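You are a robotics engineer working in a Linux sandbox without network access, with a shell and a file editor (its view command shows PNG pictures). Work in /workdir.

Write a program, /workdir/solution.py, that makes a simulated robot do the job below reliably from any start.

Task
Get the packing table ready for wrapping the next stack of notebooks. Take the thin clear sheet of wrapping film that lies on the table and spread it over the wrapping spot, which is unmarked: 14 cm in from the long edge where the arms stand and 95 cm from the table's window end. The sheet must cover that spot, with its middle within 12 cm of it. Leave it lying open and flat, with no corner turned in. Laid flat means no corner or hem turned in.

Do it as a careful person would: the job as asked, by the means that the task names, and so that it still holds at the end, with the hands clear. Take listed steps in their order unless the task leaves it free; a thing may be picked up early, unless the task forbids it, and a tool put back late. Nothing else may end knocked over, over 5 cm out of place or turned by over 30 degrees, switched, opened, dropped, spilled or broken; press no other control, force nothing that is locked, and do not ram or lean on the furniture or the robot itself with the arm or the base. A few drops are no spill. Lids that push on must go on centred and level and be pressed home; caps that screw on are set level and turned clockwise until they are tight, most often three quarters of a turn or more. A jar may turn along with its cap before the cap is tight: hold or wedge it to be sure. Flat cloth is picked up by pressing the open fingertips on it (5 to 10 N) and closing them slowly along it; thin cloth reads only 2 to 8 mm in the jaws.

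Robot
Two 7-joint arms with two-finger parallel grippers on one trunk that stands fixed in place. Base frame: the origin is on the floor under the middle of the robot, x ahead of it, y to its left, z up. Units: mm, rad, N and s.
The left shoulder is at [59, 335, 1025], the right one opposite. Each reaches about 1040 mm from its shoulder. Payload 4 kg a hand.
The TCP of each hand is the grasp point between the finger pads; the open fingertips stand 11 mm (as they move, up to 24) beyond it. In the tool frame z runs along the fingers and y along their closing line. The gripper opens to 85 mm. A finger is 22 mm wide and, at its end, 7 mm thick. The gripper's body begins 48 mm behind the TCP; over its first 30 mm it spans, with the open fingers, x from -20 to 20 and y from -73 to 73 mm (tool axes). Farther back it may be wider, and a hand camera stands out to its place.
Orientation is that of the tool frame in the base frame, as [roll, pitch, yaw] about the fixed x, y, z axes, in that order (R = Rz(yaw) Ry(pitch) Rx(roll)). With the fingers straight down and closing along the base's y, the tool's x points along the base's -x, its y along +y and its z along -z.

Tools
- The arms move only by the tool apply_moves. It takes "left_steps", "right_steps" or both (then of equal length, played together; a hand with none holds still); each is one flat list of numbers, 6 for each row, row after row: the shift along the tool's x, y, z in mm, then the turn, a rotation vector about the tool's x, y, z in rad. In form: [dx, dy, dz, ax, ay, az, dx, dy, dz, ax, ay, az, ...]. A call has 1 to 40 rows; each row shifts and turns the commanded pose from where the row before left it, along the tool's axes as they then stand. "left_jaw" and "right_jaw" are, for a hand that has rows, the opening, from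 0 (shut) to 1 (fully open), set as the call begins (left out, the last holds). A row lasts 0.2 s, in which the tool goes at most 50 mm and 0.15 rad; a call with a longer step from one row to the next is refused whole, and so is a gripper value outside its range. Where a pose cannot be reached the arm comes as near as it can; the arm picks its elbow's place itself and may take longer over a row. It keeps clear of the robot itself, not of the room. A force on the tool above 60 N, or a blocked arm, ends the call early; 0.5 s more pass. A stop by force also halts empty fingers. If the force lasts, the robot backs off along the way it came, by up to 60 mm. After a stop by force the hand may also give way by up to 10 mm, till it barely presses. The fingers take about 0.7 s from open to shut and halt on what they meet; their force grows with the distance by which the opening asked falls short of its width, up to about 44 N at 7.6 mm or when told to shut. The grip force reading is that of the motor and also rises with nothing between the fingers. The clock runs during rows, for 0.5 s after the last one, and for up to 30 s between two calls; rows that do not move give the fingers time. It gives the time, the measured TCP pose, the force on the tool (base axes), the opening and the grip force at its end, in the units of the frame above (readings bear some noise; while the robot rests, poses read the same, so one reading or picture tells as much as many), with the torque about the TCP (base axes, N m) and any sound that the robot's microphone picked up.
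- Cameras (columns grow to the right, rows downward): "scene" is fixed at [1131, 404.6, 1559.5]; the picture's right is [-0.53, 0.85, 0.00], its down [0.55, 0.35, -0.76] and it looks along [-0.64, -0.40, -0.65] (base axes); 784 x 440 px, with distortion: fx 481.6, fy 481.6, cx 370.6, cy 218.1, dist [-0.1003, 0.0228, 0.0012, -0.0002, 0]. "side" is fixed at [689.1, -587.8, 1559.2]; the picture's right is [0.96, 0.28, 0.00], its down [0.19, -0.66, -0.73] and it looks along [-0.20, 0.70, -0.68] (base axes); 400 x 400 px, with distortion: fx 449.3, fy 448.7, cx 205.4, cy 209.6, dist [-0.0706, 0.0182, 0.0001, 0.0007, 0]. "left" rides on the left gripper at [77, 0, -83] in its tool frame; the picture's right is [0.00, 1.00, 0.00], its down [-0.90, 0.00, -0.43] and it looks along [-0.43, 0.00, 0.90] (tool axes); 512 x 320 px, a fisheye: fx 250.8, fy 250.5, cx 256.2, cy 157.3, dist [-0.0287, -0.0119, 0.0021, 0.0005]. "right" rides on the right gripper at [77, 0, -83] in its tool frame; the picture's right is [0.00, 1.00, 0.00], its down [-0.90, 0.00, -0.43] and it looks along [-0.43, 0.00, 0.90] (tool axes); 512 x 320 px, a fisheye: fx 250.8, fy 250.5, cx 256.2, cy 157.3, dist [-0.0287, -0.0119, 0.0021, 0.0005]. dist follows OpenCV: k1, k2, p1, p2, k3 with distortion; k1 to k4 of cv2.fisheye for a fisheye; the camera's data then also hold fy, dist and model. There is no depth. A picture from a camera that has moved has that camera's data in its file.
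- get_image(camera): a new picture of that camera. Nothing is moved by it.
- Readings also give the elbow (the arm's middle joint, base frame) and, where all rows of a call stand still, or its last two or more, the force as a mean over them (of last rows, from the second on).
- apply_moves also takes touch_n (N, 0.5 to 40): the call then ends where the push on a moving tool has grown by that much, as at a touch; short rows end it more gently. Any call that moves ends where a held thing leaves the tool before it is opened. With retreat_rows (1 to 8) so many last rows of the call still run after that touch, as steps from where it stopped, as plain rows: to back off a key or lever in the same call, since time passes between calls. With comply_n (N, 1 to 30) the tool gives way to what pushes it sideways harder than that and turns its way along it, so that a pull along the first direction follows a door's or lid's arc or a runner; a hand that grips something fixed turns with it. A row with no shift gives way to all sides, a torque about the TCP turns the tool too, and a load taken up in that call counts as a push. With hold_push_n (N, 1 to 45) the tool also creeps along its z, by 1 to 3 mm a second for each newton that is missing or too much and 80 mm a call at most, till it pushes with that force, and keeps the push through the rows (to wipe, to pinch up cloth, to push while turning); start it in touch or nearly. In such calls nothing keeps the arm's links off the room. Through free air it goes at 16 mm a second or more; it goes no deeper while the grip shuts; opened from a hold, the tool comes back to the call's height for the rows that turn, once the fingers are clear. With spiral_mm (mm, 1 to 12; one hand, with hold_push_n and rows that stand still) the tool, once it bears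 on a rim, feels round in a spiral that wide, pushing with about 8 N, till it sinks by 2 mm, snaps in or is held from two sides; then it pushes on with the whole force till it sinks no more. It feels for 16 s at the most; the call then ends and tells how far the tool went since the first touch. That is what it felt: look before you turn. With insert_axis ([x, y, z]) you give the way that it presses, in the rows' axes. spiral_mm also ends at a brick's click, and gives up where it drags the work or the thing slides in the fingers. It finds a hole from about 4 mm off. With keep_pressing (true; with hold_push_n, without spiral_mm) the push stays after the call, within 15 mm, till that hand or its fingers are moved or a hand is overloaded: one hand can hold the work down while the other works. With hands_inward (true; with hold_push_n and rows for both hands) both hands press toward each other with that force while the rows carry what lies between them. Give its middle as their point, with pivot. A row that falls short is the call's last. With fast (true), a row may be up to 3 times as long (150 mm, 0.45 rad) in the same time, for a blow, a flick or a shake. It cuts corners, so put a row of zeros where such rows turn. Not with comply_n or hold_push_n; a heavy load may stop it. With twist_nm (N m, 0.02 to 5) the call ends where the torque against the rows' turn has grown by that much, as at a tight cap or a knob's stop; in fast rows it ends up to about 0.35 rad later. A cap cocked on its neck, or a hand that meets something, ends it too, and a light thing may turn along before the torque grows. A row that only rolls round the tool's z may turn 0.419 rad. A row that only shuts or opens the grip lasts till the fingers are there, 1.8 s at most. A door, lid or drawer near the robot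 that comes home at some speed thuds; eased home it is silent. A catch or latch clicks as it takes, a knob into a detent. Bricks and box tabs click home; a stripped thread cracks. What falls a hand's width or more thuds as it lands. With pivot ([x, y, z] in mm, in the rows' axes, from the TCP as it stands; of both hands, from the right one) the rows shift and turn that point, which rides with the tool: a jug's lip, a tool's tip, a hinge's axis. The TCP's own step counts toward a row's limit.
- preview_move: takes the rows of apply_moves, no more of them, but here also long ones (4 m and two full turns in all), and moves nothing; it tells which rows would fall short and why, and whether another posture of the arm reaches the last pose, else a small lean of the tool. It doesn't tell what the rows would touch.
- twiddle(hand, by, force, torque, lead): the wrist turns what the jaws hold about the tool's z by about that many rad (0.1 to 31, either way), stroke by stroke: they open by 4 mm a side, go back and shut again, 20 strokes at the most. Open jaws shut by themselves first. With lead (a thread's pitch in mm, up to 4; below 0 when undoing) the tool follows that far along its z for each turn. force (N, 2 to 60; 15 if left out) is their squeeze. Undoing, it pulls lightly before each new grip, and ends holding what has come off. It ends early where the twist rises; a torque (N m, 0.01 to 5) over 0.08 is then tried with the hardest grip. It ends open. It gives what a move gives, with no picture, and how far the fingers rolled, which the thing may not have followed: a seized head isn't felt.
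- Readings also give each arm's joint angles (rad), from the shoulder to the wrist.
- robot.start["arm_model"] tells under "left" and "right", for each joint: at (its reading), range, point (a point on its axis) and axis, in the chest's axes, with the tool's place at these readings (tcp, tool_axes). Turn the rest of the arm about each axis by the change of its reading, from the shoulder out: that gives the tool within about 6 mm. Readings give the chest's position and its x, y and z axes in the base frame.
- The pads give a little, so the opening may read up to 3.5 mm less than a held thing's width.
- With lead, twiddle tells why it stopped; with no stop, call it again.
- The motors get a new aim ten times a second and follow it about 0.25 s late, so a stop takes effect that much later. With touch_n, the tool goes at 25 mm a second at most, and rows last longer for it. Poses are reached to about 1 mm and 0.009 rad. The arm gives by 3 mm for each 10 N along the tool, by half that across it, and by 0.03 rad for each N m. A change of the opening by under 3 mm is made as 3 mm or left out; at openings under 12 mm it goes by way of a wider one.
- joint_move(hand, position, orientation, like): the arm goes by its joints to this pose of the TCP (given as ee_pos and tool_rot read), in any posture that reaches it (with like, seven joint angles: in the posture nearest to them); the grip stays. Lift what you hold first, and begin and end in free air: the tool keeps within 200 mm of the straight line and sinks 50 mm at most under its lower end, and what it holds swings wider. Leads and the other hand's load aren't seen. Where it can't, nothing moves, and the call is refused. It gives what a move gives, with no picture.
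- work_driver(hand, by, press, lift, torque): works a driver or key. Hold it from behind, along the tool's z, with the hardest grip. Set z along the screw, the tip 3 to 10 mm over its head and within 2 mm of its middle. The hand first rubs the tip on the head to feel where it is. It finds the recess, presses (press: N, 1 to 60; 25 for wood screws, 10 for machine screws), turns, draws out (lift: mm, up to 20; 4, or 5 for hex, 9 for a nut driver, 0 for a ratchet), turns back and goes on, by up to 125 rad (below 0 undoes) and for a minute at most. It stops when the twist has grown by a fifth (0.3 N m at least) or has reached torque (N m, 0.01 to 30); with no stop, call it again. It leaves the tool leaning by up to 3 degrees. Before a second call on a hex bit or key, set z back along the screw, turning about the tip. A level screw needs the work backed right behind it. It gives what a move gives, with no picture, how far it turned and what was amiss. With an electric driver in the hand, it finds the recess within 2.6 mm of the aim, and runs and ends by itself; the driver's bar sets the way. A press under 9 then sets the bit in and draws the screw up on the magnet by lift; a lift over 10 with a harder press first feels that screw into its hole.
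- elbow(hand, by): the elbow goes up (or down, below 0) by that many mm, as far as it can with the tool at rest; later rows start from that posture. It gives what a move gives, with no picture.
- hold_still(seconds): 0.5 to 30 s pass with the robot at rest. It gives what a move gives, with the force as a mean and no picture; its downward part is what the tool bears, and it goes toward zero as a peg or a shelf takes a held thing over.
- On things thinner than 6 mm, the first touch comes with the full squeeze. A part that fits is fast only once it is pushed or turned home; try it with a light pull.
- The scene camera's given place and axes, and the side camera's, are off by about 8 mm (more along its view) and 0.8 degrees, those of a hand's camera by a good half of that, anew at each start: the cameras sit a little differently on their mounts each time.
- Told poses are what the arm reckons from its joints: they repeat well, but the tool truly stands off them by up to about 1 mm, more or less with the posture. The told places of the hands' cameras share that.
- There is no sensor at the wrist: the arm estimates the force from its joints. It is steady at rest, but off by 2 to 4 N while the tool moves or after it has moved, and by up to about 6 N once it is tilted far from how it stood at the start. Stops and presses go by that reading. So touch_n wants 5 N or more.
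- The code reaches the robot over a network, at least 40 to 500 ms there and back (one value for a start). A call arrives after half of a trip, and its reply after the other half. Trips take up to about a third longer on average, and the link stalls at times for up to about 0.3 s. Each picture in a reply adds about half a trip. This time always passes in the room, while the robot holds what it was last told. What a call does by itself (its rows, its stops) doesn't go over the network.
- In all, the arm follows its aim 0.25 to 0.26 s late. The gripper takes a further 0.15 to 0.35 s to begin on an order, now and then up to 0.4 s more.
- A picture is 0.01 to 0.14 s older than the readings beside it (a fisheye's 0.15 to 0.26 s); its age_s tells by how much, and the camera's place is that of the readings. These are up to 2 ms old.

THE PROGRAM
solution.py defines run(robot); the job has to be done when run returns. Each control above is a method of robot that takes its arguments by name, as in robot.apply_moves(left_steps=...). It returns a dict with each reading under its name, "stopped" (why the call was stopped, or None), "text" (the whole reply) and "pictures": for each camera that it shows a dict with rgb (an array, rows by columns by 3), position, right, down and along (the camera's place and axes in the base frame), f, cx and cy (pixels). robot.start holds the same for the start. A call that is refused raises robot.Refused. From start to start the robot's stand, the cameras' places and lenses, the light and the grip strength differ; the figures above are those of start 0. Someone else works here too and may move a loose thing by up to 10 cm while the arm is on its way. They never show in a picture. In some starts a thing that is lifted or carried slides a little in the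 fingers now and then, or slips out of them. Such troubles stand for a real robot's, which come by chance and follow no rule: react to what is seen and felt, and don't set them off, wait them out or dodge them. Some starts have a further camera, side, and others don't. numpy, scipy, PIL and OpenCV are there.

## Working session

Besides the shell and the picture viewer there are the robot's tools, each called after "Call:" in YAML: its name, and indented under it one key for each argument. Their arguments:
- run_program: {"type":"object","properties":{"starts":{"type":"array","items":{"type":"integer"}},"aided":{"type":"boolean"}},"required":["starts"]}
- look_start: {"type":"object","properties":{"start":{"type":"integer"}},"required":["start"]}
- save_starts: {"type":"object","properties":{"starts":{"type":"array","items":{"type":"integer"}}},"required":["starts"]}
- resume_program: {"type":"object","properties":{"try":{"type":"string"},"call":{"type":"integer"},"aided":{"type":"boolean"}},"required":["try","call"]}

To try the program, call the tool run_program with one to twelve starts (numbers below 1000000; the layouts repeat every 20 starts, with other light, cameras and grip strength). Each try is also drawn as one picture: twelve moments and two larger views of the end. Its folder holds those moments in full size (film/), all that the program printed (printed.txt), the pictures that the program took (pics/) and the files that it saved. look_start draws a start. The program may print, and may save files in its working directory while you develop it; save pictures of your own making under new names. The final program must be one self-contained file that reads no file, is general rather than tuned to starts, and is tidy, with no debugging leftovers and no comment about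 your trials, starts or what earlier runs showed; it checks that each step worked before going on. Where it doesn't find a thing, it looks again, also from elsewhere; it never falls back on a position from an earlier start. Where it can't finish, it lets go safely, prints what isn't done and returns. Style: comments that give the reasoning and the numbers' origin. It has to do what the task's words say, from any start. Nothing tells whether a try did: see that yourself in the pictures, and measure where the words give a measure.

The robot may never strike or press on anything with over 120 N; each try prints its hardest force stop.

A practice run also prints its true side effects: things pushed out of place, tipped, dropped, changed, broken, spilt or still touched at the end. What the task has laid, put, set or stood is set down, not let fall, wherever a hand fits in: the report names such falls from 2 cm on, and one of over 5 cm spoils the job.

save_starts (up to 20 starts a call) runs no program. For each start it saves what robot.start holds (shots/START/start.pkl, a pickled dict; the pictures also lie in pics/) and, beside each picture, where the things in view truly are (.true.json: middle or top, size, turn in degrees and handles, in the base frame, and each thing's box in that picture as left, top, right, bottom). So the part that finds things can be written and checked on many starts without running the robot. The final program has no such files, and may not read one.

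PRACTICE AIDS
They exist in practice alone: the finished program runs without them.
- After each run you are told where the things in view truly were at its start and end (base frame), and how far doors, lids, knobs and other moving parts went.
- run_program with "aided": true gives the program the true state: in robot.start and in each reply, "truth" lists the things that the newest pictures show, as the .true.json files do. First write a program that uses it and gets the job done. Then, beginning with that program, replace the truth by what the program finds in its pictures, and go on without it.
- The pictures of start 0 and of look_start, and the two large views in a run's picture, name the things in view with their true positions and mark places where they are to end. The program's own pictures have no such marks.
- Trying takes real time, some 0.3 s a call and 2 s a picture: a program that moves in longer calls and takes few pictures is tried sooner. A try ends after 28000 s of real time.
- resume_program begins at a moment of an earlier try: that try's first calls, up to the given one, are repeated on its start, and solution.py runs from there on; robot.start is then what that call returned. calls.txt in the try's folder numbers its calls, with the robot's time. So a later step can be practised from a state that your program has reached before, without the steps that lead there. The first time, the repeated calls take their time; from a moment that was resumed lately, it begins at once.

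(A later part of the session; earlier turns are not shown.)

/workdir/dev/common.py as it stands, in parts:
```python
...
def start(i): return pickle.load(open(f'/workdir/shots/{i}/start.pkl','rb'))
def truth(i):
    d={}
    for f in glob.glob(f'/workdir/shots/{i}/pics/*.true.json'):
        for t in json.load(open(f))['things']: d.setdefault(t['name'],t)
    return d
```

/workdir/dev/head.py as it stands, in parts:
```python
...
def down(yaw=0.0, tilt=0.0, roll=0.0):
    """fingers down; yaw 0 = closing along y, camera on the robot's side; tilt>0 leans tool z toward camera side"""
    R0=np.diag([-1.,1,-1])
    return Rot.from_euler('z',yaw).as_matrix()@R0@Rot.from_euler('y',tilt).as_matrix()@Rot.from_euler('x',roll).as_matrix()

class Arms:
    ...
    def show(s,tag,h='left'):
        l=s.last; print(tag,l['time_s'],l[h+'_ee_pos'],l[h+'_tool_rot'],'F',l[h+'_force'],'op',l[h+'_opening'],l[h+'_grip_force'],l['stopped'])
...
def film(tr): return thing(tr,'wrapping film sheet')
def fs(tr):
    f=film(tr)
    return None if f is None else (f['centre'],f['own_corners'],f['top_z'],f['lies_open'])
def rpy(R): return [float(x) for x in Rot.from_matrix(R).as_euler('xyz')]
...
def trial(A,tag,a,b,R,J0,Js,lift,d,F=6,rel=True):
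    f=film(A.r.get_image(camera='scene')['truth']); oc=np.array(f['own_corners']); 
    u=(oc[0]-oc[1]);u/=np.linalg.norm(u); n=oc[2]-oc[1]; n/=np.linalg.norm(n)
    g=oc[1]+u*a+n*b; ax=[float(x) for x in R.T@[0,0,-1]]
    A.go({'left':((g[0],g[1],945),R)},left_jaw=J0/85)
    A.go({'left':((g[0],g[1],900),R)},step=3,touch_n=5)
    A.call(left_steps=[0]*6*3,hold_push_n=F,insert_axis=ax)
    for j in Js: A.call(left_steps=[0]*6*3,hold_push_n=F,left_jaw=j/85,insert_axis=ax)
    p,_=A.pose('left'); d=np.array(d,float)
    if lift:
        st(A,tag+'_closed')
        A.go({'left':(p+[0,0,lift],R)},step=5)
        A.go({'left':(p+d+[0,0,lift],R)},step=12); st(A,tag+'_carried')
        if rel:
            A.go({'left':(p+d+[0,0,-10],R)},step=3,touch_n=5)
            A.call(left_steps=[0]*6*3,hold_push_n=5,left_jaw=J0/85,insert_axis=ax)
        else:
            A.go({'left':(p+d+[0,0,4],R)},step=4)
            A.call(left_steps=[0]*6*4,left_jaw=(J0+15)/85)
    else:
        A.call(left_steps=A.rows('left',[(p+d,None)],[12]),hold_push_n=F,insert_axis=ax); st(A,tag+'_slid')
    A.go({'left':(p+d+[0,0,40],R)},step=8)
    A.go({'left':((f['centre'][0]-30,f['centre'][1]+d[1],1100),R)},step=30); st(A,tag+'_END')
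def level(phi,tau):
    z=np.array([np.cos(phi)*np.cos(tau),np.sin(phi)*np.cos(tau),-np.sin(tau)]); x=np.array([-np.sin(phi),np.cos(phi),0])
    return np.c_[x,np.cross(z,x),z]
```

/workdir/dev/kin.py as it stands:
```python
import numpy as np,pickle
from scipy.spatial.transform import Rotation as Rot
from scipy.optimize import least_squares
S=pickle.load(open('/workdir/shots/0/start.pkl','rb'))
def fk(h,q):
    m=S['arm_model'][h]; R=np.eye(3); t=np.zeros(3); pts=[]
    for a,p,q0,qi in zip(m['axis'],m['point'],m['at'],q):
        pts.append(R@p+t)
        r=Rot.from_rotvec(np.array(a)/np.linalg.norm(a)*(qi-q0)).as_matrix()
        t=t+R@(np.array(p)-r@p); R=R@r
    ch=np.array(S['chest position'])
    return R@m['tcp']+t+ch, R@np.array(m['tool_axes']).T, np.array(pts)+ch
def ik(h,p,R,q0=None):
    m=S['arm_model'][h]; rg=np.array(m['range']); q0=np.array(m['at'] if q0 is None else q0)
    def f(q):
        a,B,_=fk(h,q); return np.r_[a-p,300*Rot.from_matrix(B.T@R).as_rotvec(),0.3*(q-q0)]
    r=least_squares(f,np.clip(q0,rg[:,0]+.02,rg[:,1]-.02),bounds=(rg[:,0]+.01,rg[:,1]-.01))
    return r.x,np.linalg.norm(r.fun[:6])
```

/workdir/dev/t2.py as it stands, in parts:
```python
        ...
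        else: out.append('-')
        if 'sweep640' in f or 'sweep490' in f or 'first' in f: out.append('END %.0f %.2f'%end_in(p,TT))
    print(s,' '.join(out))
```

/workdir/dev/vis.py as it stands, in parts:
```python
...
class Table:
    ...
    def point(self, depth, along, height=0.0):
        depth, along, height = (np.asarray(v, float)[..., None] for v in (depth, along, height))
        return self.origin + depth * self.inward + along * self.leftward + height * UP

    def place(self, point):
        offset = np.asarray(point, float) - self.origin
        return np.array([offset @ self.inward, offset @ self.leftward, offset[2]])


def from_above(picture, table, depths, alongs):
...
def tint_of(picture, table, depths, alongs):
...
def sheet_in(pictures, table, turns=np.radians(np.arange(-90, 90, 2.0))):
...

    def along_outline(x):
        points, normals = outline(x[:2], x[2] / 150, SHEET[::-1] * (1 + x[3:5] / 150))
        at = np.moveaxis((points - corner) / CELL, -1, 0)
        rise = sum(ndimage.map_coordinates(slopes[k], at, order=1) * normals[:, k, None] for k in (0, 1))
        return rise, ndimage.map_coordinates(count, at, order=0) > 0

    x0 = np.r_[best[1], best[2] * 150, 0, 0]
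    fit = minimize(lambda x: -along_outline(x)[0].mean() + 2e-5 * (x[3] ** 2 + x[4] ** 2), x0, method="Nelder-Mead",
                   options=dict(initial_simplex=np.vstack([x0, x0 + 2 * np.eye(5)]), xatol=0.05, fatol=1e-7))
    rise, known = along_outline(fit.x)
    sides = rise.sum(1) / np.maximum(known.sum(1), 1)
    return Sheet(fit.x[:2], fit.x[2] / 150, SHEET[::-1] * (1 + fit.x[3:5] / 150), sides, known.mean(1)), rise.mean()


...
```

Call:
run_program:
  starts: [15]
  aided: true

```text
start 15: the program ran to its end; ended at 55 s after 19 calls; force stops 0; side effects: none; picture: runs/014_start15/film.png
truly, at the start (base frame, mm): wrapping film sheet middle [735.0, 361.0, 900.0], its own corners [[614.0, 533.0, 900.0], [600.0, 199.0, 900.0], [856.0, 189.0, 900.0], [869.0, 523.0, 900.0]], 100% lying open; wrapping spot top [709.0, -33.0, 900.0], turned -90.0 degrees
truly, at the end (base frame, mm): wrapping film sheet middle [735.0, 361.0, 900.0], its own corners [[614.0, 533.0, 900.0], [600.0, 199.0, 900.0], [856.0, 189.0, 900.0], [869.0, 523.0, 900.0]], 100% lying open; wrapping spot top [709.0, -33.0, 900.0], turned -90.0 degrees; bench scale tare button middle [634.0, 740.0, 919.0], slid to -0.0 (shut 0.0, open 2.0); bench scale middle [716.0, 801.0, 909.0], turned -86.0 degrees; notebook cover middle [933.0, 111.0, 955.0], turned to -0.0 degrees (shut 0.0, open 185.0); spiral notebook middle [934.0, 110.0, 951.0], turned -62.0 degrees
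truly, parts that move: notebook cover turns from 0 (shut) to 185 (open) degrees: -0 at the start, -0 to -0 on the way, -0 at the end; notebook cover turns from 0 (shut) to 185 (open) degrees: -0 at the start, -0 to -0 on the way, -0 at the end; notebook cover turns from 0 (shut) to 185 (open) degrees: -0 at the start, -0 to -0 on the way, -0 at the end; notebook cover turns from 0 (shut) to 185 (open) degrees: -0 at the start, -0 to -0 on the way, -0 at the end; notebook cover turns from 0 (shut) to 185 (open) degrees: -0 at the start, -0 to -0 on the way, -0 at the end; notebook cover turns from 0 (shut) to 185 (open) degrees: -0 at the start, -0 to -0 on the way, -0 at the end; notebook cover turns from 0 (shut) to 185 (open) degrees: -0 at the start, -0 to -0 on the way, -0 at the end; bench scale tare button slides from 0 (shut) to 2 (open) mm: -0 at the start, -0 to -0 on the way, -0 at the end
0 -19.1 0.8 [1.0, -1.0, 2.5] True
-6 -19.1 -6.0 [0.0, 1.9, 2.5] True
-14 -19.2 -13.6 [2.0, 2.1, 1.5] True
-24 -15.0 -24.7 [1.5, 2.1, 1.3] True
-34 -3.4 -35.0 [2.1, 2.2, -0.5] True
```

```bash
cd /workdir; cat > dev/t4.py <<'E'
import sys,time; sys.path.insert(0,'/workdir/dev')
from common import *
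from vis import *
from head import film,thing
np.set_printoptions(precision=1,suppress=True,linewidth=200)
ims=[]
for s in (0,1,5):
    T=truth(s); sp=T['wrapping spot']; S0=np.array(sp['top'])
    ty=np.radians(sp['yaw']+90); TT=Table(S0,ty); TT=Table(TT.point(-140,950),ty)
    row=[]
    for f in sorted(glob.glob(f'/workdir/runs/012_start{s}/snap*.pkl')):
        if not any(k in f for k in ('sweep340','out.','end2')): continue
        S=pickle.load(open(f,'rb')); p=S['pictures']['left']
        a=TT.place(p['position'])[1]
        depths,alongs=np.arange(-60,340,2.),a+np.arange(-250,250,2.)
        rgb,seen=from_above(p,TT,depths,alongs); l=np.log(rgb+4)
        w,good,_=tint_of(p,TT,depths,alongs)
        w=cv2.GaussianBlur(w,(0,0),1.5); L=cv2.GaussianBlur(l.mean(2),(0,0),1.5)
        Lh=L-cv2.GaussianBlur(L*good,(0,0),15)/np.maximum(cv2.GaussianBlur(good*1.0,(0,0),15),1e-3)
        row+= [np.clip((w-np.median(w[good]))*2500+128,0,255)[::-1,::-1]*good[::-1,::-1],np.clip(Lh*2500+128,0,255)[::-1,::-1]*good[::-1,::-1]]
    ims.append(np.hstack(row))
cv2.imwrite('/workdir/dev/a.png',np.vstack(ims).astype('u1'))
E
python dev/t4.py
```

```text
(no output)
```

View /workdir/dev/a.png

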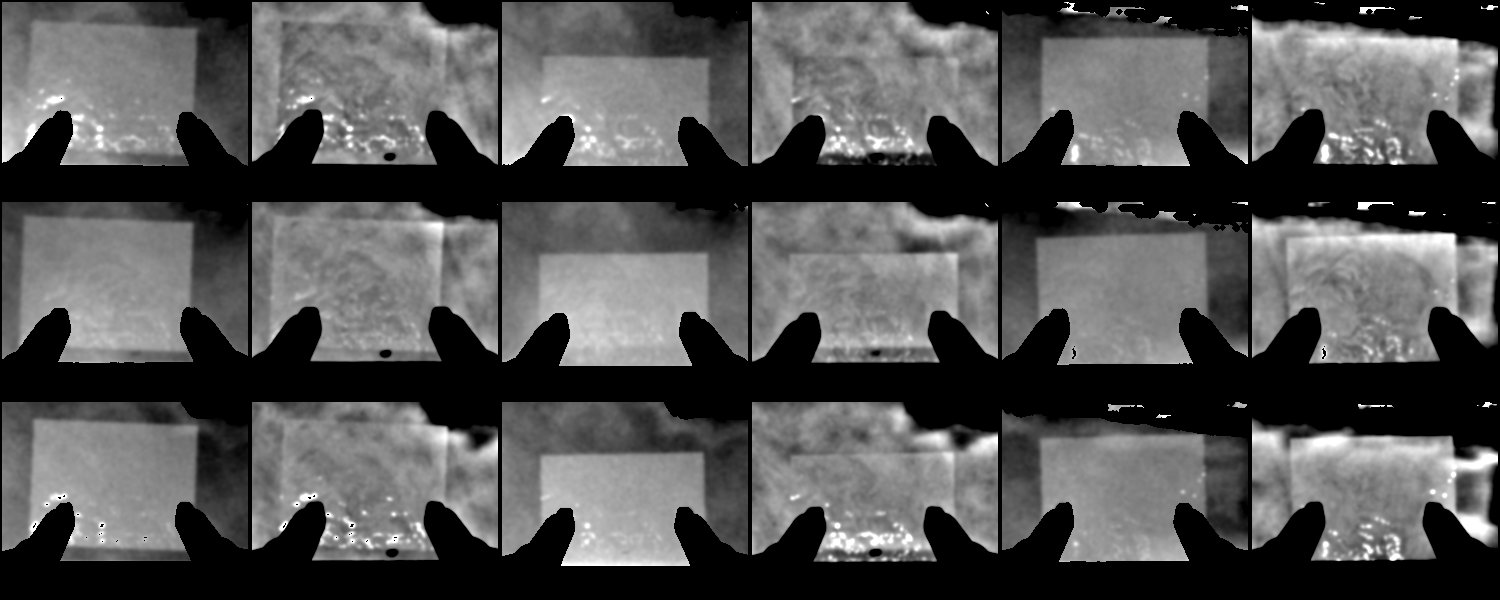

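```bash
cd /workdir
cat > dev/t5.py <<'E'
import sys; sys.path.insert(0,'/workdir/dev')
from kin import *
from head import down,level
from common import start
np.set_printoptions(precision=2,suppress=True,linewidth=200)
print(np.array(S['arm_model']['left']['range']).T)
q0=[0,0.3,0,1.5,0,0.9,0]
for z in (922,1100):
  for y in (-110,0,150,350,600,750):
    print(z,y,[ '%d:%.0f'%(x,ik('left',np.array([x,y,z]),down(np.pi,0.45),q0)[1]) for x in (600,700,750,800,850,900)])
q0=[0.9,0.8,0.2,2.2,2.5,1.2,-1.6]
for x in (445,470,510,560):
  for y in (-80,-40,0,40,300):
    q,e=ik('right',np.array([x,y,920]),level(0.2,0.25),q0); print(x,y,q,'%.0f'%e)
for i in (0,20,1,21): s=start(i); print(s['left_ee_pos'],s['left_joint angles'],s['right_joint angles'])
E
python dev/t5.py
```

```text
[[-3.05 -2.2  -3.05  0.03 -3.05 -2.04 -3.05]
 [ 3.05  2.2   3.05  2.53  3.05  2.04  3.05]]
922 -110 ['600:0', '700:0', '750:0', '800:23', '850:52', '900:81']
922 0 ['600:0', '700:0', '750:0', '800:0', '850:13', '900:45']
922 150 ['600:0', '700:0', '750:0', '800:0', '850:0', '900:10']
922 350 ['600:0', '700:0', '750:0', '800:0', '850:0', '900:0']
922 600 ['600:0', '700:0', '750:0', '800:0', '850:0', '900:28']
922 750 ['600:0', '700:0', '750:0', '800:15', '850:44', '900:74']
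1100 -110 ['600:0', '700:16', '750:39', '800:64', '850:90', '900:118']
1100 0 ['600:0', '700:0', '750:1', '800:28', '850:55', '900:84']
1100 150 ['600:0', '700:0', '750:0', '800:0', '850:21', '900:52']
1100 350 ['600:0', '700:0', '750:0', '800:0', '850:7', '900:38']
1100 600 ['600:0', '700:0', '750:0', '800:11', '850:40', '900:69']
1100 750 ['600:0', '700:8', '750:32', '800:57', '850:83', '900:111']
445 -80 [ 0.6   1.08 -0.79  2.52  2.17  2.03 -1.4 ] 21
445 -40 [ 1.23  0.85  0.05  2.51  2.19  1.41 -1.77] 0
445 0 [ 1.26  0.83  0.02  2.39  2.12  1.34 -1.65] 0
445 40 [ 1.28  0.82  0.    2.27  2.05  1.3  -1.53] 0
445 300 [ 1.3   1.08 -0.21  1.34  1.79  1.27 -0.79] 0
470 -80 [ 0.46  1.1  -0.82  2.52  2.32  2.03 -1.28] 12
470 -40 [ 1.15  0.84  0.07  2.48  2.28  1.39 -1.74] 0
470 0 [ 1.2   0.82  0.05  2.36  2.19  1.32 -1.63] 0
470 40 [ 1.23  0.82  0.03  2.25  2.11  1.27 -1.52] 0
470 300 [ 1.27  1.08 -0.19  1.32  1.81  1.23 -0.78] 0
510 -80 [ 0.98  0.85  0.13  2.52  2.5   1.44 -1.79] 0
510 -40 [ 1.05  0.83  0.11  2.42  2.4   1.34 -1.7 ] 0
510 0 [ 1.11  0.82  0.09  2.31  2.3   1.26 -1.61] 0
510 40 [ 1.15  0.83  0.07  2.2   2.21  1.21 -1.5 ] 0
510 300 [ 1.22  1.1  -0.17  1.28  1.83  1.17 -0.75] 0
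560 -80 [ 0.87  0.83  0.16  2.41  2.63  1.34 -1.73] 0
560 -40 [ 0.95  0.82  0.15  2.32  2.52  1.26 -1.66] 0
560 0 [ 1.01  0.83  0.13  2.22  2.41  1.19 -1.58] 0
560 40 [ 1.06  0.84  0.11  2.11  2.32  1.13 -1.49] 0
560 300 [ 1.15  1.12 -0.15  1.21  1.86  1.09 -0.71] 0
[411.8, 204.8, 1156.3] [-0.258, 0.209, -0.771, 1.332, 0.145, 1.658, 2.651] [0.602, 0.105, 0.003, 1.367, 0.0, 1.669, 2.541]
[336.4, 170.0, 1184.4] [0.52, 0.021, -0.002, 1.395, 0.0, 1.726, 2.616] [0.026, 0.29, -0.581, 1.36, 0.157, 1.538, 2.548]
[301.6, 224.5, 1226.6] [0.66, -0.096, 0.215, 1.365, 0.021, 1.869, 2.704] [0.183, 0.318, -0.45, 1.222, 0.136, 1.632, 2.536]
[318.6, 200.5, 1223.0] [0.513, -0.031, 0.051, 1.321, 0.002, 1.854, 2.683] [0.052, 0.325, -0.606, 1.323, 0.182, 1.55, 2.501]
```

```bash
cd /workdir; cat > dev/core.py <<'E'
"""Take the sheet of wrapping film and spread it over the wrapping spot.

The left hand's camera finds the table's long edge and its window end, which give the spot, and
the sheet. A pinch from above would crease the film, so the left fingertips slide one hem out over
the table's edge; there the right hand takes it by its faces, lifts it, draws the sheet over the
spot and lays it down. Every step is followed by a look, and the next step is chosen from that.

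Lengths are in mm, angles in rad. Places on the table are (depth, along): inward from the long
edge, and leftward from the window end, which is the end on the robot's left.
"""
from dataclasses import dataclass

import cv2
import numpy as np
from scipy import ndimage
from scipy.optimize import minimize
from scipy.spatial.transform import Rotation

SPOT = np.array([140.0, -950.0])    # from the task
SPOT_TOLERANCE = 120.0              # from the task
SHEET = np.array([256.0, 334.0])    # the film as measured: across the table, along it
BENCH_HEIGHT = 900.0                # only a seed: the height is triangulated, and then felt
EDGE_ROUNDING = 3.0                 # a finger meets the table's edge this far outside its bright top

# Leaning the left hand by its camera's own tilt (asin 0.43) makes the camera look straight down.
LEAN = 0.45
LOOK_DEPTH, LOOK_HEIGHT = 135.0, 200.0      # from here both the edge and the far hem are in view
LOOK_Y = (-30.0, 750.0)             # base y within which the left arm reaches that pose
PRESS_OPENING = 60.0                # fingertips this far apart also turn the sheet
PRESS_FORCE = 7.0                   # within the 5 to 10 N advised for cloth
PRESS_HEIGHT = 22.3                 # of the TCP over what those leaning fingertips touch

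OVERHANG = 32.0                     # the hem droops about 11 mm; from 45 on it hangs out of the jaws' way
GRIP_DEPTH = -37.0                  # shut fingertips stand 25 mm ahead: 12 clear of the table, 17 on the hem
GRIP_HEIGHT = 8.0                   # puts the sloping fingertips level with the table's top
GRIP_YAW, GRIP_SLOPE = 0.2, 0.25    # eases the right arm's reach and keeps its wrist above the table
GRIP_Y = (0.0, 300.0)               # base y between the right elbow's limit and the left arm's foot
HELD_OPENING = (0.5, 8.0)           # the film reads about 1.5 mm in the jaws, empty jaws read 0
LIFT = 30.0                         # clears the edge, yet a hem that slips out has no real fall
RELEASE_LIFT = 12.0                 # leaves just room for the lower finger, 7 mm thick, to open

# Elbow-up postures: an arm may start with its shoulder turned over, and then reaches too little.
POSTURE = {"left": [0.0, 0.3, 0.0, 1.5, 0.0, 0.9, 0.0], "right": [0.7, 0.4, -0.3, 2.2, 1.9, 1.0, -1.0]}

CELL = 2.0                          # of the maps of the table: under two pixels from the looking height
WARMTH_STEP = 0.005                 # a hem raises log(red / blue) by 0.01 to 0.03; noise is near 0.001
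UP = np.array([0.0, 0.0, 1.0])


class Trouble(Exception):
    """The job cannot go on; the text says why."""


# ---------------------------------------------------------------- geometry

@dataclass
class Table:
    """A frame on the table's top, with its origin on the long edge."""
    origin: np.ndarray
    yaw: float

    @property
    def axes(self):
        """Rows: inward, leftward and up, in the base frame."""
        return Rotation.from_euler("z", self.yaw).as_matrix().T

    def point(self, depth, along, height=0.0):
        return self.origin + np.stack(np.broadcast_arrays(depth, along, height), -1) @ self.axes

    def place(self, point):
        return self.axes @ (np.asarray(point, float) - self.origin)

    def along_at(self, y, depth):
        """Where the line at this depth crosses this base y."""
        return (y - self.point(depth, 0.0)[1]) / self.axes[1, 1]


def turned(angle):
    return np.array([[np.cos(angle), -np.sin(angle)], [np.sin(angle), np.cos(angle)]])


@dataclass
class Sheet:
    """The film's rectangle on the table. The scale takes up the camera's error in height."""
    middle: np.ndarray
    turn: float
    scale: float = 1.0
    open_corners: bool = True

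    def at(self, offset):
        """Table place of a point given from the sheet's middle, in the sheet's axes."""
        return self.middle + self.scale * np.asarray(offset) @ turned(self.turn).T

    def corners(self):
        return self.at(SHEET / 2 * [[-1, -1], [-1, 1], [1, 1], [1, -1]])

    def hems(self):
        """Points on the near, far, right and left hem, and each hem's inward normal."""
        normals = np.array([[1, 0], [-1, 0], [0, 1], [0, -1]])
        spread = np.linspace(-0.5, 0.5, 120)[:, None]
        points = [self.at(SHEET * (spread * abs(normal[::-1]) - normal / 2)) for normal in normals]
        return np.array(points), normals @ turned(self.turn).T

    def distance(self, other):
        return np.linalg.norm(self.middle - other.middle)


def fingers_down(yaw):
    """Tool axes with the fingers leaning away from the robot and closing along the table."""
    return Rotation.from_euler("xyz", [np.pi, -LEAN, yaw]).as_matrix()


def fingers_level(yaw, slope):
    """Tool axes with the fingers pointing at the table, a little downward, one above the other."""
    z = np.array([np.cos(yaw) * np.cos(slope), np.sin(yaw) * np.cos(slope), -np.sin(slope)])
    x = np.array([-np.sin(yaw), np.cos(yaw), 0.0])
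    return np.column_stack([x, np.cross(z, x), z])


# ---------------------------------------------------------------- seeing the table

def from_above(picture, table, depths, alongs):
    """A fisheye picture as a map of the table's plane, and which cells it shows."""
    ray = table.point(depths[:, None], alongs[None, :]) - np.asarray(picture["position"])
    x, y, z = (ray @ np.asarray(picture[axis]) for axis in ("right", "down", "along"))
    radius = np.hypot(x, y) + 1e-9
    angle = np.arctan2(radius, z)
    bent = angle * (1 + sum(k * angle ** (2 * i + 2) for i, k in enumerate(picture["dist"])))
    column = (picture["cx"] + picture["f"] * bent * x / radius).astype(np.float32)
    row = (picture["cy"] + picture["fy"] * bent * y / radius).astype(np.float32)
    rgb = cv2.GaussianBlur(picture["rgb"].astype(np.float32), (0, 0), 0.6)
    # The lens's image circle ends a little beyond 1 rad.
    shown = (angle < 1.0) & (column > 1) & (column < rgb.shape[1] - 2) & (row > 1) & (row < rgb.shape[0] - 2)
    return cv2.remap(rgb, column, row, cv2.INTER_LINEAR), shown


def edge_in(picture, table):
    """Points of the long edge, where the dark floor gives way to the bright top; or None."""
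    depth, along, _ = table.place(picture["position"])
    depths, alongs = depth + np.arange(-330.0, 200.0), along + np.arange(-280.0, 281.0, 4.0)
    rgb, shown = from_above(picture, table, depths, alongs)
    grey = rgb.mean(2)
    rise = ndimage.gaussian_filter1d(grey, 1.5, axis=0, order=1)
    inner, outer = np.roll(grey, -7, 0), np.roll(grey, 7, 0)
    i, j = np.nonzero((rise == ndimage.maximum_filter1d(rise, 15, axis=0))
                      & ndimage.minimum_filter1d(shown, 17, axis=0)
                      & (inner > 0.65 * np.percentile(grey[shown], 80)) & (outer < 0.7 * inner))
    # Fingers and things on the table have such outlines too, but none so long and straight.
    best = np.zeros(len(i), bool)
    for slope in np.arange(-0.35, 0.35, 0.005) if len(i) else ():
        offsets = np.round(i - slope * (alongs[j] - along)).astype(int)
        offsets -= offsets.min()
        on_line = abs(offsets - np.convolve(np.bincount(offsets), np.ones(3), "same").argmax()) <= 2
        best = max(best, on_line, key=np.sum)
    if best.sum() < 45:     # 18 cm of edge
        return None
    return table.point(depths[i[best]], alongs[j[best]])


def table_from(sightings):
    """The table's edge and height from (camera place, edge points) of several pictures.

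    Each edge point stands for a ray. Rays from over the edge and from farther in meet at the top's
    height; a weak pull to the seed height only matters as long as there is one picture.
    """
    terms, values = [[0.0, 0.0, 0.01]], [0.01 * BENCH_HEIGHT]
    for camera, points in sightings:
        run = (points - camera)[:, :2] / (points - camera)[:, 2:]
        terms += list(np.column_stack([np.ones(len(points)), points[:, 1], -run[:, 0]]))
        values += list(camera[0] - run[:, 0] * camera[2])
    x, slope, height = np.linalg.lstsq(np.array(terms), np.array(values), rcond=None)[0]
    return Table(np.array([x - EDGE_ROUNDING, 0.0, height]), -np.arctan(slope))


def end_in(picture, table):
    """How far along the top ends, as a lasting fall in brightness right across it; or None."""
    along = table.place(picture["position"])[1]
    depths, alongs = np.arange(15.0, 340.0, 4.0), along + np.arange(-100.0, 400.0, CELL)
    rgb, shown = from_above(picture, table, depths, alongs)
    light = np.log(rgb.mean(2) + 10)
    # 8 mm before each line, 8 mm behind it, and 30 mm behind it, past any thing's shadow.
    before, behind, beyond = light[:, :-19], light[:, 8:-11], light[:, 19:]
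    ends = (shown[:, :-19] & shown[:, 19:] & (before > np.percentile(light[shown], 80) - 0.5)
            & (before - behind > 0.15) & (before - beyond > 0.15))
    share = ndimage.uniform_filter1d(ends.mean(0), 5)
    return alongs[share.argmax() + 4] if share.max() > 0.75 else None


def warmth_of(picture, table, depths, alongs):
    """Map of log(red / blue), the cells that show the top (bare or under film), and all shown."""
    rgb, shown = from_above(picture, table, depths, alongs)
    red, green, blue = np.moveaxis(np.log(rgb + 4), -1, 0)
    warmth, greenness, light = red - blue, green - (red + blue) / 2, (red + green + blue) / 3
    shown &= depths[:, None] > EDGE_ROUNDING + 2
    typical = shown & (light > np.percentile(light[shown], 70) - 0.3)

    def off(tone):
        return cv2.GaussianBlur(tone, (0, 0), 1.0) - np.median(tone[typical])

    # The limits are several times what the film or a soft shadow changes.
    top = shown & (abs(off(warmth)) < 0.12) & (abs(off(greenness)) < 0.06) & (off(light) > -0.45)
    return np.where(rgb.max(2) < 250, warmth, np.nan), top, shown


def aim_in(picture, table):
    """Where the sheet's middle should go: the spot, or left of it if a thing stands too near."""
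    depths, alongs = np.arange(20.0, 250.0, CELL), SPOT[1] - np.arange(60.0, 260.0, CELL)
    _, top, shown = warmth_of(picture, table, depths, alongs)
    taken = ndimage.binary_opening(shown & ~top, iterations=4).any(0)
    taken &= alongs < table.place(picture["position"])[1] - 100     # nearer than that are the fingers
    if not taken.any():
        return SPOT
    wanted = alongs[taken].max() + SHEET[1] / 2 + 20
    return np.array([SPOT[0], np.clip(wanted, SPOT[1], SPOT[1] + SPOT_TOLERANCE - 25)])


# ---------------------------------------------------------------- seeing the film

class FilmMap:
    """Steps in warmth on the table's top, from one or more pictures.

    The film is clear, and in brightness it is lost among shadows and glints. But its haze takes a
    little blue out of the top, so that it shows as a slightly warmer rectangle with sharp hems.
    """

    def __init__(self, pictures, table):
        along = np.mean([table.place(picture["position"])[1] for picture in pictures])
        depths, alongs = np.arange(-260.0, 580.0, CELL), along + np.arange(-420.0, 420.0, CELL)
        self.corner = np.array([depths[0], alongs[0]])
        steps, count = 0.0, 0
        blur = 1.5
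        for picture in pictures:
            warmth, top, _ = warmth_of(picture, table, depths, alongs)
            good = ndimage.binary_erosion(top, iterations=2) & np.isfinite(warmth)
            cover = cv2.GaussianBlur(good.astype(np.float32), (0, 0), blur)
            smooth = cv2.GaussianBlur(np.where(good, warmth, 0), (0, 0), blur) / np.maximum(cover, 1e-3)
            known = ndimage.binary_erosion(cover > 0.5)
            # Scaled so that a sharp step reads as its height; capped so that no glint outweighs a hem.
            step = np.array(np.gradient(smooth)) * blur * np.sqrt(2 * np.pi)
            steps = steps + step * known * np.minimum(1, 0.04 / (np.hypot(*step) + 1e-9))
            count = count + known
        self.steps, self.known = (steps / np.maximum(count, 1)).astype(np.float32), count > 0

    def along_hems(self, sheet):
        """The inward step at each point of the four hems, and whether that point is in view."""
        points, normals = sheet.hems()
        cells = np.moveaxis((points - self.corner) / CELL, -1, 0)
        rise = sum(ndimage.map_coordinates(self.steps[k], cells, order=1) * normals[:, k, None] for k in (0, 1))
        return rise, ndimage.map_coordinates(self.known, cells, order=0)

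    def search(self):
        """The sheet, wherever it lies and however it is turned; or None."""
        size = self.known.shape[0]
        centre = np.full(2, (size - 1) / 2)
        across, lengthwise = np.round(SHEET / CELL / 2).astype(int)
        best, best_score = None, -np.inf
        for turn in np.radians(np.arange(-90.0, 90.0, 1.5)):
            spin = turned(turn)
            warp = np.column_stack([spin, centre - spin @ centre])[::-1][:, [1, 0, 2]]
            first, second = (cv2.warpAffine(self.steps[0] * axis[0] + self.steps[1] * axis[1], warp, (size, size),
                                            flags=cv2.INTER_LINEAR | cv2.WARP_INVERSE_MAP)
                             for axis in spin.T.astype(np.float32))
            # Each hem's vote levels off, so that one strong line cannot beat three or four faint ones.
            first = np.tanh(cv2.blur(first, (2 * lengthwise, 3)) / (2 * WARMTH_STEP))
            second = np.tanh(cv2.blur(second, (3, 2 * across)) / (2 * WARMTH_STEP))
            score = (np.roll(first, across, 0) - np.roll(first, -across, 0)
                     + np.roll(second, lengthwise, 1) - np.roll(second, -lengthwise, 1))
            if score.max() > best_score:
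                cell = np.unravel_index(score.argmax(), score.shape)
                best, best_score = Sheet(self.corner + CELL * (centre + spin @ (cell - centre)), turn), score.max()
        return self.fit(best, hems_needed=3)

    def fit(self, guess, hems_needed):
        """The sheet within a few mm of a guess, if enough of its hems are there; or None."""
        arm = SHEET[1] / 2      # turn and scale are fitted as mm at the sheet's end

        def sheet_of(change):
            return Sheet(guess.middle + change[:2], guess.turn + change[2] / arm, 1 + change[3] / arm)

        def cost(change):
            return 2e-5 * change[3] ** 2 - self.along_hems(sheet_of(change))[0].mean()

        options = {"initial_simplex": np.vstack([np.zeros(4), 3 * np.eye(4)]), "xatol": 0.05, "fatol": 1e-7}
        sheet = sheet_of(minimize(cost, np.zeros(4), method="Nelder-Mead", options=options).x)
        rise, in_view = self.along_hems(sheet)
        step = rise.sum(1) / np.maximum(in_view.sum(1), 1)
        there = (in_view.mean(1) > 0.25) & (step > WARMTH_STEP)
        if there.sum() < hems_needed or not (there[:2].any() and there[2:].any()):
            return None
        # Where a corner is turned in, the hems stop short of it: compare the last sixth of each.
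        for end in (slice(None, 20), slice(-20, None)):
            visible = in_view[:, end].sum(1)
            missing = there & (visible >= 12) & (rise[:, end].sum(1) < 0.2 * step * visible)
            sheet.open_corners &= not missing.any()
        return sheet


# ---------------------------------------------------------------- moving

class Hand:
    """One arm, moved along straight lines in the base frame."""

    def __init__(self, robot, side):
        self.robot, self.side, self.reply = robot, side, robot.start

    @property
    def position(self):
        return np.array(self.reply[f"{self.side}_ee_pos"], float)

    @property
    def axes(self):
        return Rotation.from_euler("xyz", self.reply[f"{self.side}_tool_rot"]).as_matrix()

    @property
    def opening(self):
        return self.reply[f"{self.side}_opening"]

    def play(self, rows, opening=None, **options):
        """Plays rows, 40 to a call, and tells why they were stopped, if they were."""
        if opening is not None:
            options[f"{self.side}_jaw"] = opening / 85.0
        for first in range(0, len(rows), 40):
            options[f"{self.side}_steps"] = np.ravel(rows[first:first + 40]).tolist()
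            self.reply = self.robot.apply_moves(**options)
            if self.reply["stopped"]:
                return self.reply["stopped"]
        return None

    def try_move(self, position, axes=None, step=40.0, **options):
        now = self.axes
        shift = position - self.position
        turn = Rotation.from_matrix(now.T @ (now if axes is None else axes)).as_rotvec()
        count = int(max(1, np.ceil(np.linalg.norm(shift) / step), np.ceil(np.linalg.norm(turn) / 0.13)))
        rows = []
        for _ in range(count):
            rows.append(np.concatenate([now.T @ shift, turn]) / count)
            now = now @ Rotation.from_rotvec(turn / count).as_matrix()
        return self.play(rows, **options)

    def move(self, position, axes=None, within=5.0, **options):
        """Like try_move, but the hand has to arrive."""
        stopped = self.try_move(position, axes, **options)
        if stopped or np.linalg.norm(self.position - position) > within:
            raise Trouble(f"the {self.side} hand did not get to {np.round(position)} ({stopped or 'out of reach'})")

    def wait(self, **options):
        """Three rows at rest, which give the fingers or a press their time."""
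        return self.play(np.zeros((3, 6)), **options)

    def take_posture(self, position, axes):
        """Goes to a pose in the working posture, by way of a place near it if the direct way is refused."""
        orientation = Rotation.from_matrix(axes).as_euler("xyz").tolist()
        for detour in ([0, 0, 0], [0, 0, 80], [60, 0, 120], [-60, 0, 60], [0, 80, 100], [0, -80, 100]):
            try:
                self.reply = self.robot.joint_move(hand=self.side, position=(position + detour).tolist(),
                                                   orientation=orientation, like=POSTURE[self.side])
                break
            except self.robot.Refused:
                continue
        if np.linalg.norm(self.position - position) > 5:
            self.move(position, axes)


class Job:
    def __init__(self, robot):
        self.robot = robot
        self.left, self.right = Hand(robot, "left"), Hand(robot, "right")
        self.table = Table(np.array([0.0, 0.0, BENCH_HEIGHT]), 0.0)
        self.felt_height = 0.0      # of the top over the camera's plane; the fingers go by this
        self.aim = SPOT
        # The right hand waits short of the table, out of the left one's way.
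        self.rest = np.array([400.0, -130.0, 1080.0]), fingers_level(GRIP_YAW, 0.7)

    def point(self, place, height):
        return self.table.point(place[0], place[1], self.felt_height + height)

    # ------------------------------------------------------------ looking

    def picture(self):
        return self.robot.get_image(camera="left")["pictures"]["left"]

    def look(self, along, depth=LOOK_DEPTH, height=LOOK_HEIGHT):
        """A picture from over this place, with the fingers shut, so that they hide no corner."""
        along = np.clip(along, *(self.table.along_at(y, depth) for y in LOOK_Y))
        self.left.move(self.point((depth, along), height), fingers_down(self.table.yaw), within=60.0, opening=0.0)
        return self.picture()

    def survey(self):
        """Follows the long edge to the window end, sets the table's frame and returns the pictures."""
        sightings, pictures = [], []

        def sight(picture):
            pictures.append(picture)
            points = edge_in(picture, self.table)
            if points is not None:
                sightings.append((np.asarray(picture["position"], float), points))
                self.table = table_from(sightings)
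            return points

        # Ahead of the left shoulder, at about the height at which the hands start.
        self.left.take_posture(np.array([560.0, 330.0, 1120.0]), fingers_down(0.0))
        for x, y in ((560.0, 330.0), (660.0, 250.0), (460.0, 250.0)):
            self.left.move(np.array([x, y, 1120.0]), fingers_down(0.0), opening=0.0)
            if sight(self.picture()) is not None:
                break
        else:
            raise Trouble("the table's long edge was not found")

        along = self.table.along_at(480.0, LOOK_DEPTH)
        for attempt in range(6):
            picture = self.look(along, LOOK_DEPTH - 15 * attempt)
            points = sight(picture)
            end = end_in(picture, self.table)
            if end is not None and end - along < 330:       # farther off, it is seen too obliquely
                break
            if points is not None:      # never beyond where the table was seen: a wall follows it
                along = max(self.table.place(point)[1] for point in points) - 130
        else:
            raise Trouble("the table's window end was not found")

        # A last sighting over the spot makes the edge true where the right hand will work.
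        corner = self.table.point(0.0, end)
        sight(self.look(end + SPOT[1]))
        self.table.origin = self.table.point(0.0, self.table.place(corner)[1])
        self.aim = aim_in(pictures[-1], self.table)
        return pictures

    def find_sheet(self, guess):
        """Looks for the sheet from right over it: first at the guess, then all along the table."""
        near = [guess.middle[1] + offset for offset in (0.0, -70.0, 70.0)] if guess else []
        pictures = []
        for along in near + list(np.arange(-350.0, -1100.0, -140.0)):
            picture = self.look(along)
            view = FilmMap([picture], self.table)
            sheet = view.search()
            # A faint sheet may stand out only in several pictures together, or only where it was put.
            pictures = pictures[-2:] + [picture]
            if sheet is None and len(pictures) > 1:
                sheet = FilmMap(pictures, self.table).search()
            if sheet is None and guess is not None:
                sheet = view.fit(guess, hems_needed=2)
            if sheet is None:
                continue
            if abs(sheet.middle[1] - along) > 100:
                sheet = FilmMap([self.look(sheet.middle[1])], self.table).search() or sheet
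            return sheet
        raise Trouble("the sheet of film was not found")

    # ------------------------------------------------------------ handling the film

    def slide(self, sheet, places, check):
        """Slides the sheet's middle through these places, squaring it, and tells where it should be."""
        hand = self.left
        # Near the middle nothing buckles; but stay on the table, and within the arm's reach.
        contact = np.array([np.clip(sheet.middle[0] + 10, 70, 190), sheet.middle[1]])
        before, after = (fingers_down(self.table.yaw + sign * sheet.turn / 2) for sign in (1, -1))
        press = {"hold_push_n": PRESS_FORCE, "insert_axis": (before.T @ -UP).tolist()}
        hand.move(self.point(contact, PRESS_HEIGHT + 28), before, opening=PRESS_OPENING)
        # The force reading drifts by up to 4 N, hence 5 N for a touch.
        touched = hand.try_move(self.point(contact, PRESS_HEIGHT - 25), step=3.0, touch_n=5.0)
        if not touched or hand.wait(**press):
            raise Trouble("the fingertips did not come to rest on the film")
        self.felt_height = self.table.place(hand.position)[2] - PRESS_HEIGHT

        # Now that the sheet is pinned, nobody can move it any more: is it still where it was seen?
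        pinned = FilmMap([self.picture()], self.table).fit(sheet, hems_needed=2) if check else sheet
        if pinned is not None and pinned.distance(sheet) < 12:
            offset = turned(-sheet.turn) @ (self.table.place(hand.position)[:2] - sheet.middle)
            for place in places:
                hand.move(self.point(place + offset, PRESS_HEIGHT), after, step=10.0, **press)
            sheet = Sheet(places[-1], 0.0)
        hand.move(hand.position + 25 * UP, step=6.0)
        return sheet

    def grip_offset(self):
        """From the middle of the hem to where it is gripped: left of it where the arm needs that."""
        return np.clip(self.table.along_at(GRIP_Y[0], 0.0) - self.aim[1], 0.0, SHEET[1] / 2 - 50)

    def taking_place(self, sheet):
        """The nearest place for the sheet's middle at which the right hand can take the hem."""
        limits = (self.table.along_at(y, GRIP_DEPTH) - self.grip_offset() for y in GRIP_Y)
        return np.array([sheet.scale * SHEET[0] / 2 - OVERHANG, np.clip(sheet.middle[1], *limits)])

    def holds_film(self):
        return HELD_OPENING[0] < self.right.opening < HELD_OPENING[1]

    def take_and_lay(self, sheet):
        """Takes the overhanging hem and lays the sheet on the aim. Tells where it should now be."""
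        hand = self.right
        grip = np.array([GRIP_DEPTH, sheet.middle[1] + self.grip_offset()])
        level = fingers_level(self.table.yaw + GRIP_YAW, GRIP_SLOPE)
        self.left.move(self.point((100.0, self.table.along_at(560.0, 100.0)), 230.0))
        hand.move(self.point(grip - [45, 0], 130.0), fingers_level(self.table.yaw + GRIP_YAW, 0.4), within=15.0)
        # Come in a little low, and rise while shutting: the lower finger scoops up the drooping hem.
        hand.move(self.point(grip - [40, 0], GRIP_HEIGHT - 5), level, step=20.0)
        hand.move(self.point(grip, GRIP_HEIGHT - 5), level, step=8.0)
        hand.try_move(self.point(grip, GRIP_HEIGHT), level, step=1.0, opening=0.0)
        hand.wait()

        laid = grip + self.aim - sheet.middle
        for place, lift, step in ((grip, LIFT, 5.0), (laid, LIFT, 12.0), (laid, RELEASE_LIFT, 4.0)):
            if not self.holds_film() or hand.try_move(self.point(place, GRIP_HEIGHT + lift), level, step=step):
                break
        drawn = self.table.place(hand.position)[:2] - grip
        self.let_go()
        return Sheet(sheet.middle + drawn, sheet.turn)

    def let_go(self):
        """Lowers the right hand to the table, draws it off the hem and takes it to its rest."""
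        hand = self.right
        depth, along, height = self.table.place(hand.position)
        height = min(height - self.felt_height, GRIP_HEIGHT + RELEASE_LIFT)
        hand.try_move(self.point((depth, along), height), step=4.0)
        hand.wait(opening=max(hand.opening, 10.0))
        # Back by more than the hem lies in the jaws, and only then up.
        hand.move(self.point((depth - 40, along), height), step=5.0, within=15.0)
        hand.move(self.point((depth - 40, along), 110.0), fingers_level(self.table.yaw + GRIP_YAW, 0.5), within=25.0)
        hand.move(*self.rest, opening=85.0, within=25.0)

    # ------------------------------------------------------------ the whole job

    def lies_right(self, sheet):
        """Near the aim, square, and with no corner out over the table's edge."""
        return (np.linalg.norm(sheet.middle - self.aim) < 20 and abs(sheet.turn) < 0.05
                and sheet.corners()[:, 0].min() > 2)

    def do(self):
        self.right.take_posture(*self.rest)
        pictures = self.survey()
        guess = next(filter(None, (FilmMap([picture], self.table).search() for picture in pictures)), None)
        takes, carried, last = 0, False, None
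        for _ in range(14):
            sheet = self.find_sheet(guess)
            # A sheet that is seen twice in one place has not been moved, whatever a close look says.
            check, last = last is None or sheet.distance(last) > 5, sheet
            to_go = np.linalg.norm(sheet.middle - self.aim)
            taking = self.taking_place(sheet)
            if carried and self.lies_right(sheet):
                if not sheet.open_corners:
                    raise Trouble("the sheet is on the spot, but a corner of it seems to be turned in")
                return sheet
            if (carried and to_go < 80) or takes >= 4:
                guess, carried = self.slide(sheet, [self.aim], check), True
            elif (abs(sheet.middle - taking) < [6, 25]).all() and abs(sheet.turn) < 0.04:
                guess = self.take_and_lay(sheet)
                takes, carried = takes + 1, guess.distance(sheet) > 20
            else:
                # First into the free lane by the edge, so that the far hem passes the notebooks.
                lane = np.array([min(sheet.middle[0], SPOT[0]), sheet.middle[1]])
                guess = self.slide(sheet, [lane, taking], check)
        raise Trouble("the sheet could not be brought to lie square on the spot")

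    def clear_hands(self):
        """Takes both hands off the film, from wherever they are."""
        if self.table.place(self.right.position)[2] < 80:
            self.let_go()
        depth, along, height = self.table.place(self.left.position)
        if height < LOOK_HEIGHT - 10:
            self.left.move(self.point((depth, along), LOOK_HEIGHT), step=20.0, within=60.0)
        self.left.move(np.array([500.0, 330.0, 1150.0]), opening=85.0, within=60.0)


def run(robot):
    job = Job(robot)
    try:
        sheet = job.do()
        print(f"The sheet lies open and flat, its middle {np.linalg.norm(sheet.middle - SPOT):.0f} mm from the spot.")
    except (Trouble, robot.Refused) as trouble:
        print(f"Not done: the film is not known to lie flat on the spot, because {trouble}.")
    try:
        job.clear_hands()
    except (Trouble, robot.Refused) as trouble:
        print(f"Not done: the hands are not back in their places, because {trouble}.")
E
cat > dev/dbg.py <<'E'


# ---- dev logging
np.set_printoptions(precision=1, suppress=True, linewidth=200)
_log = open('log.txt', 'w')
def _L(*a): print(*a, file=_log, flush=True)
def _wrap(cls, name, show):
    f = getattr(cls, name)
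    def g(self, *a, **k):
        r = f(self, *a, **k); show(self, r, *a, **k); return r
    setattr(cls, name, g)
def _sh(s): return s and '(%.1f %.1f) %.1fdeg sc%.3f open=%s' % (*s.middle, np.degrees(s.turn), s.scale, s.open_corners)
def _fit(self, r, guess, hems_needed):
    rise, v = self.along_hems(r or guess)
    _L('   fit', hems_needed, _sh(r), (1000*rise.sum(1)/np.maximum(v.sum(1), 1)).round(), v.mean(1))
_wrap(FilmMap, 'fit', _fit)
_wrap(Job, 'survey', lambda s, r: _L('survey', len(r), s.table.origin, '%.2f' % np.degrees(s.table.yaw), 'spot', s.table.point(*SPOT), 'aim', s.aim))
_wrap(Job, 'find_sheet', lambda s, r, g: _L('found', _sh(r), 'base', s.table.point(*r.middle), 't', s.left.reply['time_s']))
_wrap(Job, 'slide', lambda s, r, *a: _L('slid', _sh(r), 'felt z %.1f' % (s.table.origin[2]+s.felt_height)))
_wrap(Job, 'take_and_lay', lambda s, r, *a: _L('laid', _sh(r)))
_wrap(Job, 'holds_film', lambda s, r: _L('   holds', r, s.right.opening, s.right.reply['right_force'], s.right.reply['right_joint angles']))
_wrap(Hand, 'take_posture', lambda s, r, *a: _L('posture', s.side, s.reply[s.side+'_joint angles']))
def _play(s, r, rows, opening=None, **k):
    if r and 'touch_n' not in k: _L('   STOP', s.side, r)
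    for l in s.reply['text'].split('\n'):
        if any(w in l for w in ('reach', 'sound', 'slip', 'left the', 'short')): _L('   !', s.side, s.position, l[:200])
_wrap(Hand, 'play', _play)
E
cat > dev/t6.py <<'E'
import sys,time; sys.path.insert(0,'/workdir/dev')
from common import *
from core import *
import head
from head import film,thing
np.set_printoptions(precision=1,suppress=True,linewidth=200)
print(abs(fingers_down(0.1)-head.down(np.pi+.1,.45)).max())
for s in (0,1,5,8,13,15):
    T=truth(s); sp=T['wrapping spot']; S0=np.array(sp['top'])
    snaps={f.split('snap_')[1][3:-4]:pickle.load(open(f,'rb')) for f in sorted(glob.glob(f'/workdir/runs/012_start{s}/snap*.pkl'))}
    tb=Table(np.array([0,0,900.]),0); sg=[]
    for k in ('first','sweep490','sweep640','sweep40'):
        p=snaps[k]['pictures']['left']; sg.append((np.array(p['position']),edge_in(p,tb))); tb=table_from(sg)
    ends=[end_in(snaps[k]['pictures']['left'],tb) for k in ('first','sweep490','sweep640','sweep40')]
    tb.origin=tb.point(0,ends[2])
    print(s,tb.origin,'%.2f'%(np.degrees(tb.yaw)),sp['yaw']+90,ends,'spot',tb.place(S0),'aim',aim_in(snaps['sweep40']['pictures']['left'],tb),aim_in(snaps['end2']['pictures']['left'],tb))
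    o=[]
    for k,S in snaps.items():
        F=film(S['truth']) or T['wrapping film sheet']
        oc=np.array([tb.place(c) for c in F['own_corners']]); v=oc[0]-oc[1]+oc[3]-oc[2]; tt=np.arctan2(-v[0],v[1])
        t=time.time(); sh=FilmMap([S['pictures']['left']],tb).search()
        o.append(k+':'+('-' if sh is None else '%s %.1f %.3f%s'%((sh.middle-oc.mean(0)[:2]).round(),np.degrees(sh.turn-tt),sh.scale,'' if sh.open_corners else ' CORNER')))
    print('   ',' | '.join(o),'%.1fs'%(time.time()-t))
E
python dev/t6.py
```

```text
1.1102230246251565e-16Traceback (most recent call last):
  File "/workdir/dev/t6.py", line 13, in <module>
    p=snaps[k]['pictures']['left']; sg.append((np.array(p['position']),edge_in(p,tb))); tb=table_from(sg)
                                                                                           ~~~~~~~~~~^^^^
  File "/workdir/dev/core.py", line 168, in table_from
    run = (points - camera)[:, :2] / (points - camera)[:, 2:]
           ~~~~~~~^~~~~~~~
TypeError: unsupported operand type(s) for -: 'NoneType' and 'float'
```

```bash
cd /workdir; python - <<'E'
s=open('dev/core.py').read()
a=s.index('def table_from'); b=s.index('def end_in')
s=s[:a]+'''def table_from(sightings):
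    """The table's edge and height from (camera place, edge points) of several pictures.

    Each edge point stands for a ray. Rays from over the edge and from farther in meet at the top's
    height; a weak pull to the seed height only matters as long as there is one picture.
    """
    cameras = np.vstack([np.tile(camera, (len(points), 1)) for camera, points in sightings])
    rays = np.vstack([points for _, points in sightings]) - cameras

    def misses(edge):
        x, yaw, height = edge
        drop = height - cameras[:, 2]
        hits = cameras + rays * (drop / rays[:, 2])[:, None]
        off_edge = (hits[:, 0] - x) * np.cos(yaw) + hits[:, 1] * np.sin(yaw)
        return np.append(off_edge / drop, 1e-3 * (height - BENCH_HEIGHT))

    x, yaw, height = least_squares(misses, [(cameras + rays)[0, 0], 0.0, BENCH_HEIGHT], x_scale=[1, 1e-3, 1]).x
    return Table(np.array([x - EDGE_ROUNDING, 0.0, height]), yaw)


'''+s[b:]
s=s.replace('import minimize','import least_squares, minimize')
open('dev/core.py','w').write(s)
E
python dev/t6.py
```

```text
1.1102230246251565e-16
0 [598.8 921.3 897.2] -4.31 -4.0 [None, None, np.float64(923.897197827755), None] spot [ 142.1 -951.3    2.8] aim [ 140. -855.] [ 140. -875.]
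    first:- | sweep640:[-5. -1.] -1.3 1.000 | sweep490:[-4.  1.] -0.4 1.002 | sweep340:[-2. -0.] -0.4 0.999 | sweep190:[-2.  1.] -0.4 1.007 | sweep40:[-2. -0.] 0.1 1.003 | low:[-2.  1.] -0.6 1.004 | high:[-2.  1.] -0.8 1.000 | pinned:[-3.  0.] -0.4 1.004 | out:[-4.  0.] -0.0 1.005 | out2:[-2. -1.] -0.5 0.992 | end1:[-3. -1.] -0.3 1.003 CORNER | end2:[-2. -0.] -0.7 1.000 0.3s
1 [443.9 938.6 899.9] 4.76 5.0 [None, None, np.float64(941.8511724106563), None] spot [ 134.  -959.     0.1] aim [ 140. -855.] [ 140. -885.]
    first:[3. 3.] 0.5 1.012 | sweep640:[ 7. -1.] 0.5 1.009 | sweep490:[4. 0.] 0.5 1.010 | sweep340:[3. 2.] 0.4 1.012 | sweep190:[2. 3.] 0.5 1.011 | sweep40:- | low:[3. 4.] 0.2 1.015 | high:[3. 2.] 0.5 1.007 | pinned:[1. 1.] 0.2 1.029 | out:[1. 1.] 0.8 1.007 | out2:[-0.  3.] 0.4 1.014 | end1:[4. 1.] 0.3 1.013 CORNER | end2:[3. 1.] 0.4 1.010 0.3s
5 [460.7 921.  897.6] 3.06 3.0 [None, None, np.float64(922.3323878023728), None] spot [ 131.4 -955.4    2.4] aim [ 140. -855.] [ 140. -871.]
    first:[5. 3.] -0.3 0.991 | sweep640:[ 6. 10.] -0.2 0.976 | sweep490:[4. 3.] -0.3 0.985 | sweep340:[5. 1.] -0.4 0.989 | sweep190:[5. 0.] -0.5 0.996 | sweep40:[ 7. -2.] -0.0 0.988 | low:[5. 4.] -0.3 0.983 | high:[6. 4.] -0.1 0.990 | pinned:[5. 2.] -0.4 0.974 | out:[4. 3.] -0.0 0.987 | out2:[4. 1.] -0.2 0.993 | end1:[4. 4.] -0.4 0.984 | end2:[4. 2.] -0.3 0.988 0.3sTraceback (most recent call last):
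  File "/workdir/dev/t6.py", line 15, in <module>
    tb.origin=tb.point(0,ends[2])
              ~~~~~~~~^^^^^^^^^^^
  File "/workdir/dev/core.py", line 68, in point
    return self.origin + np.stack(np.broadcast_arrays(depth, along, height), -1) @ self.axes
                         ~~~~~~~~~~~~~~~~~~~~~~~~~~~~~~~~~~~~~~~~~~~~~~~~~~~~~~~~^~~~~~~~~~~
TypeError: unsupported operand type(s) for *: 'NoneType' and 'float'
```

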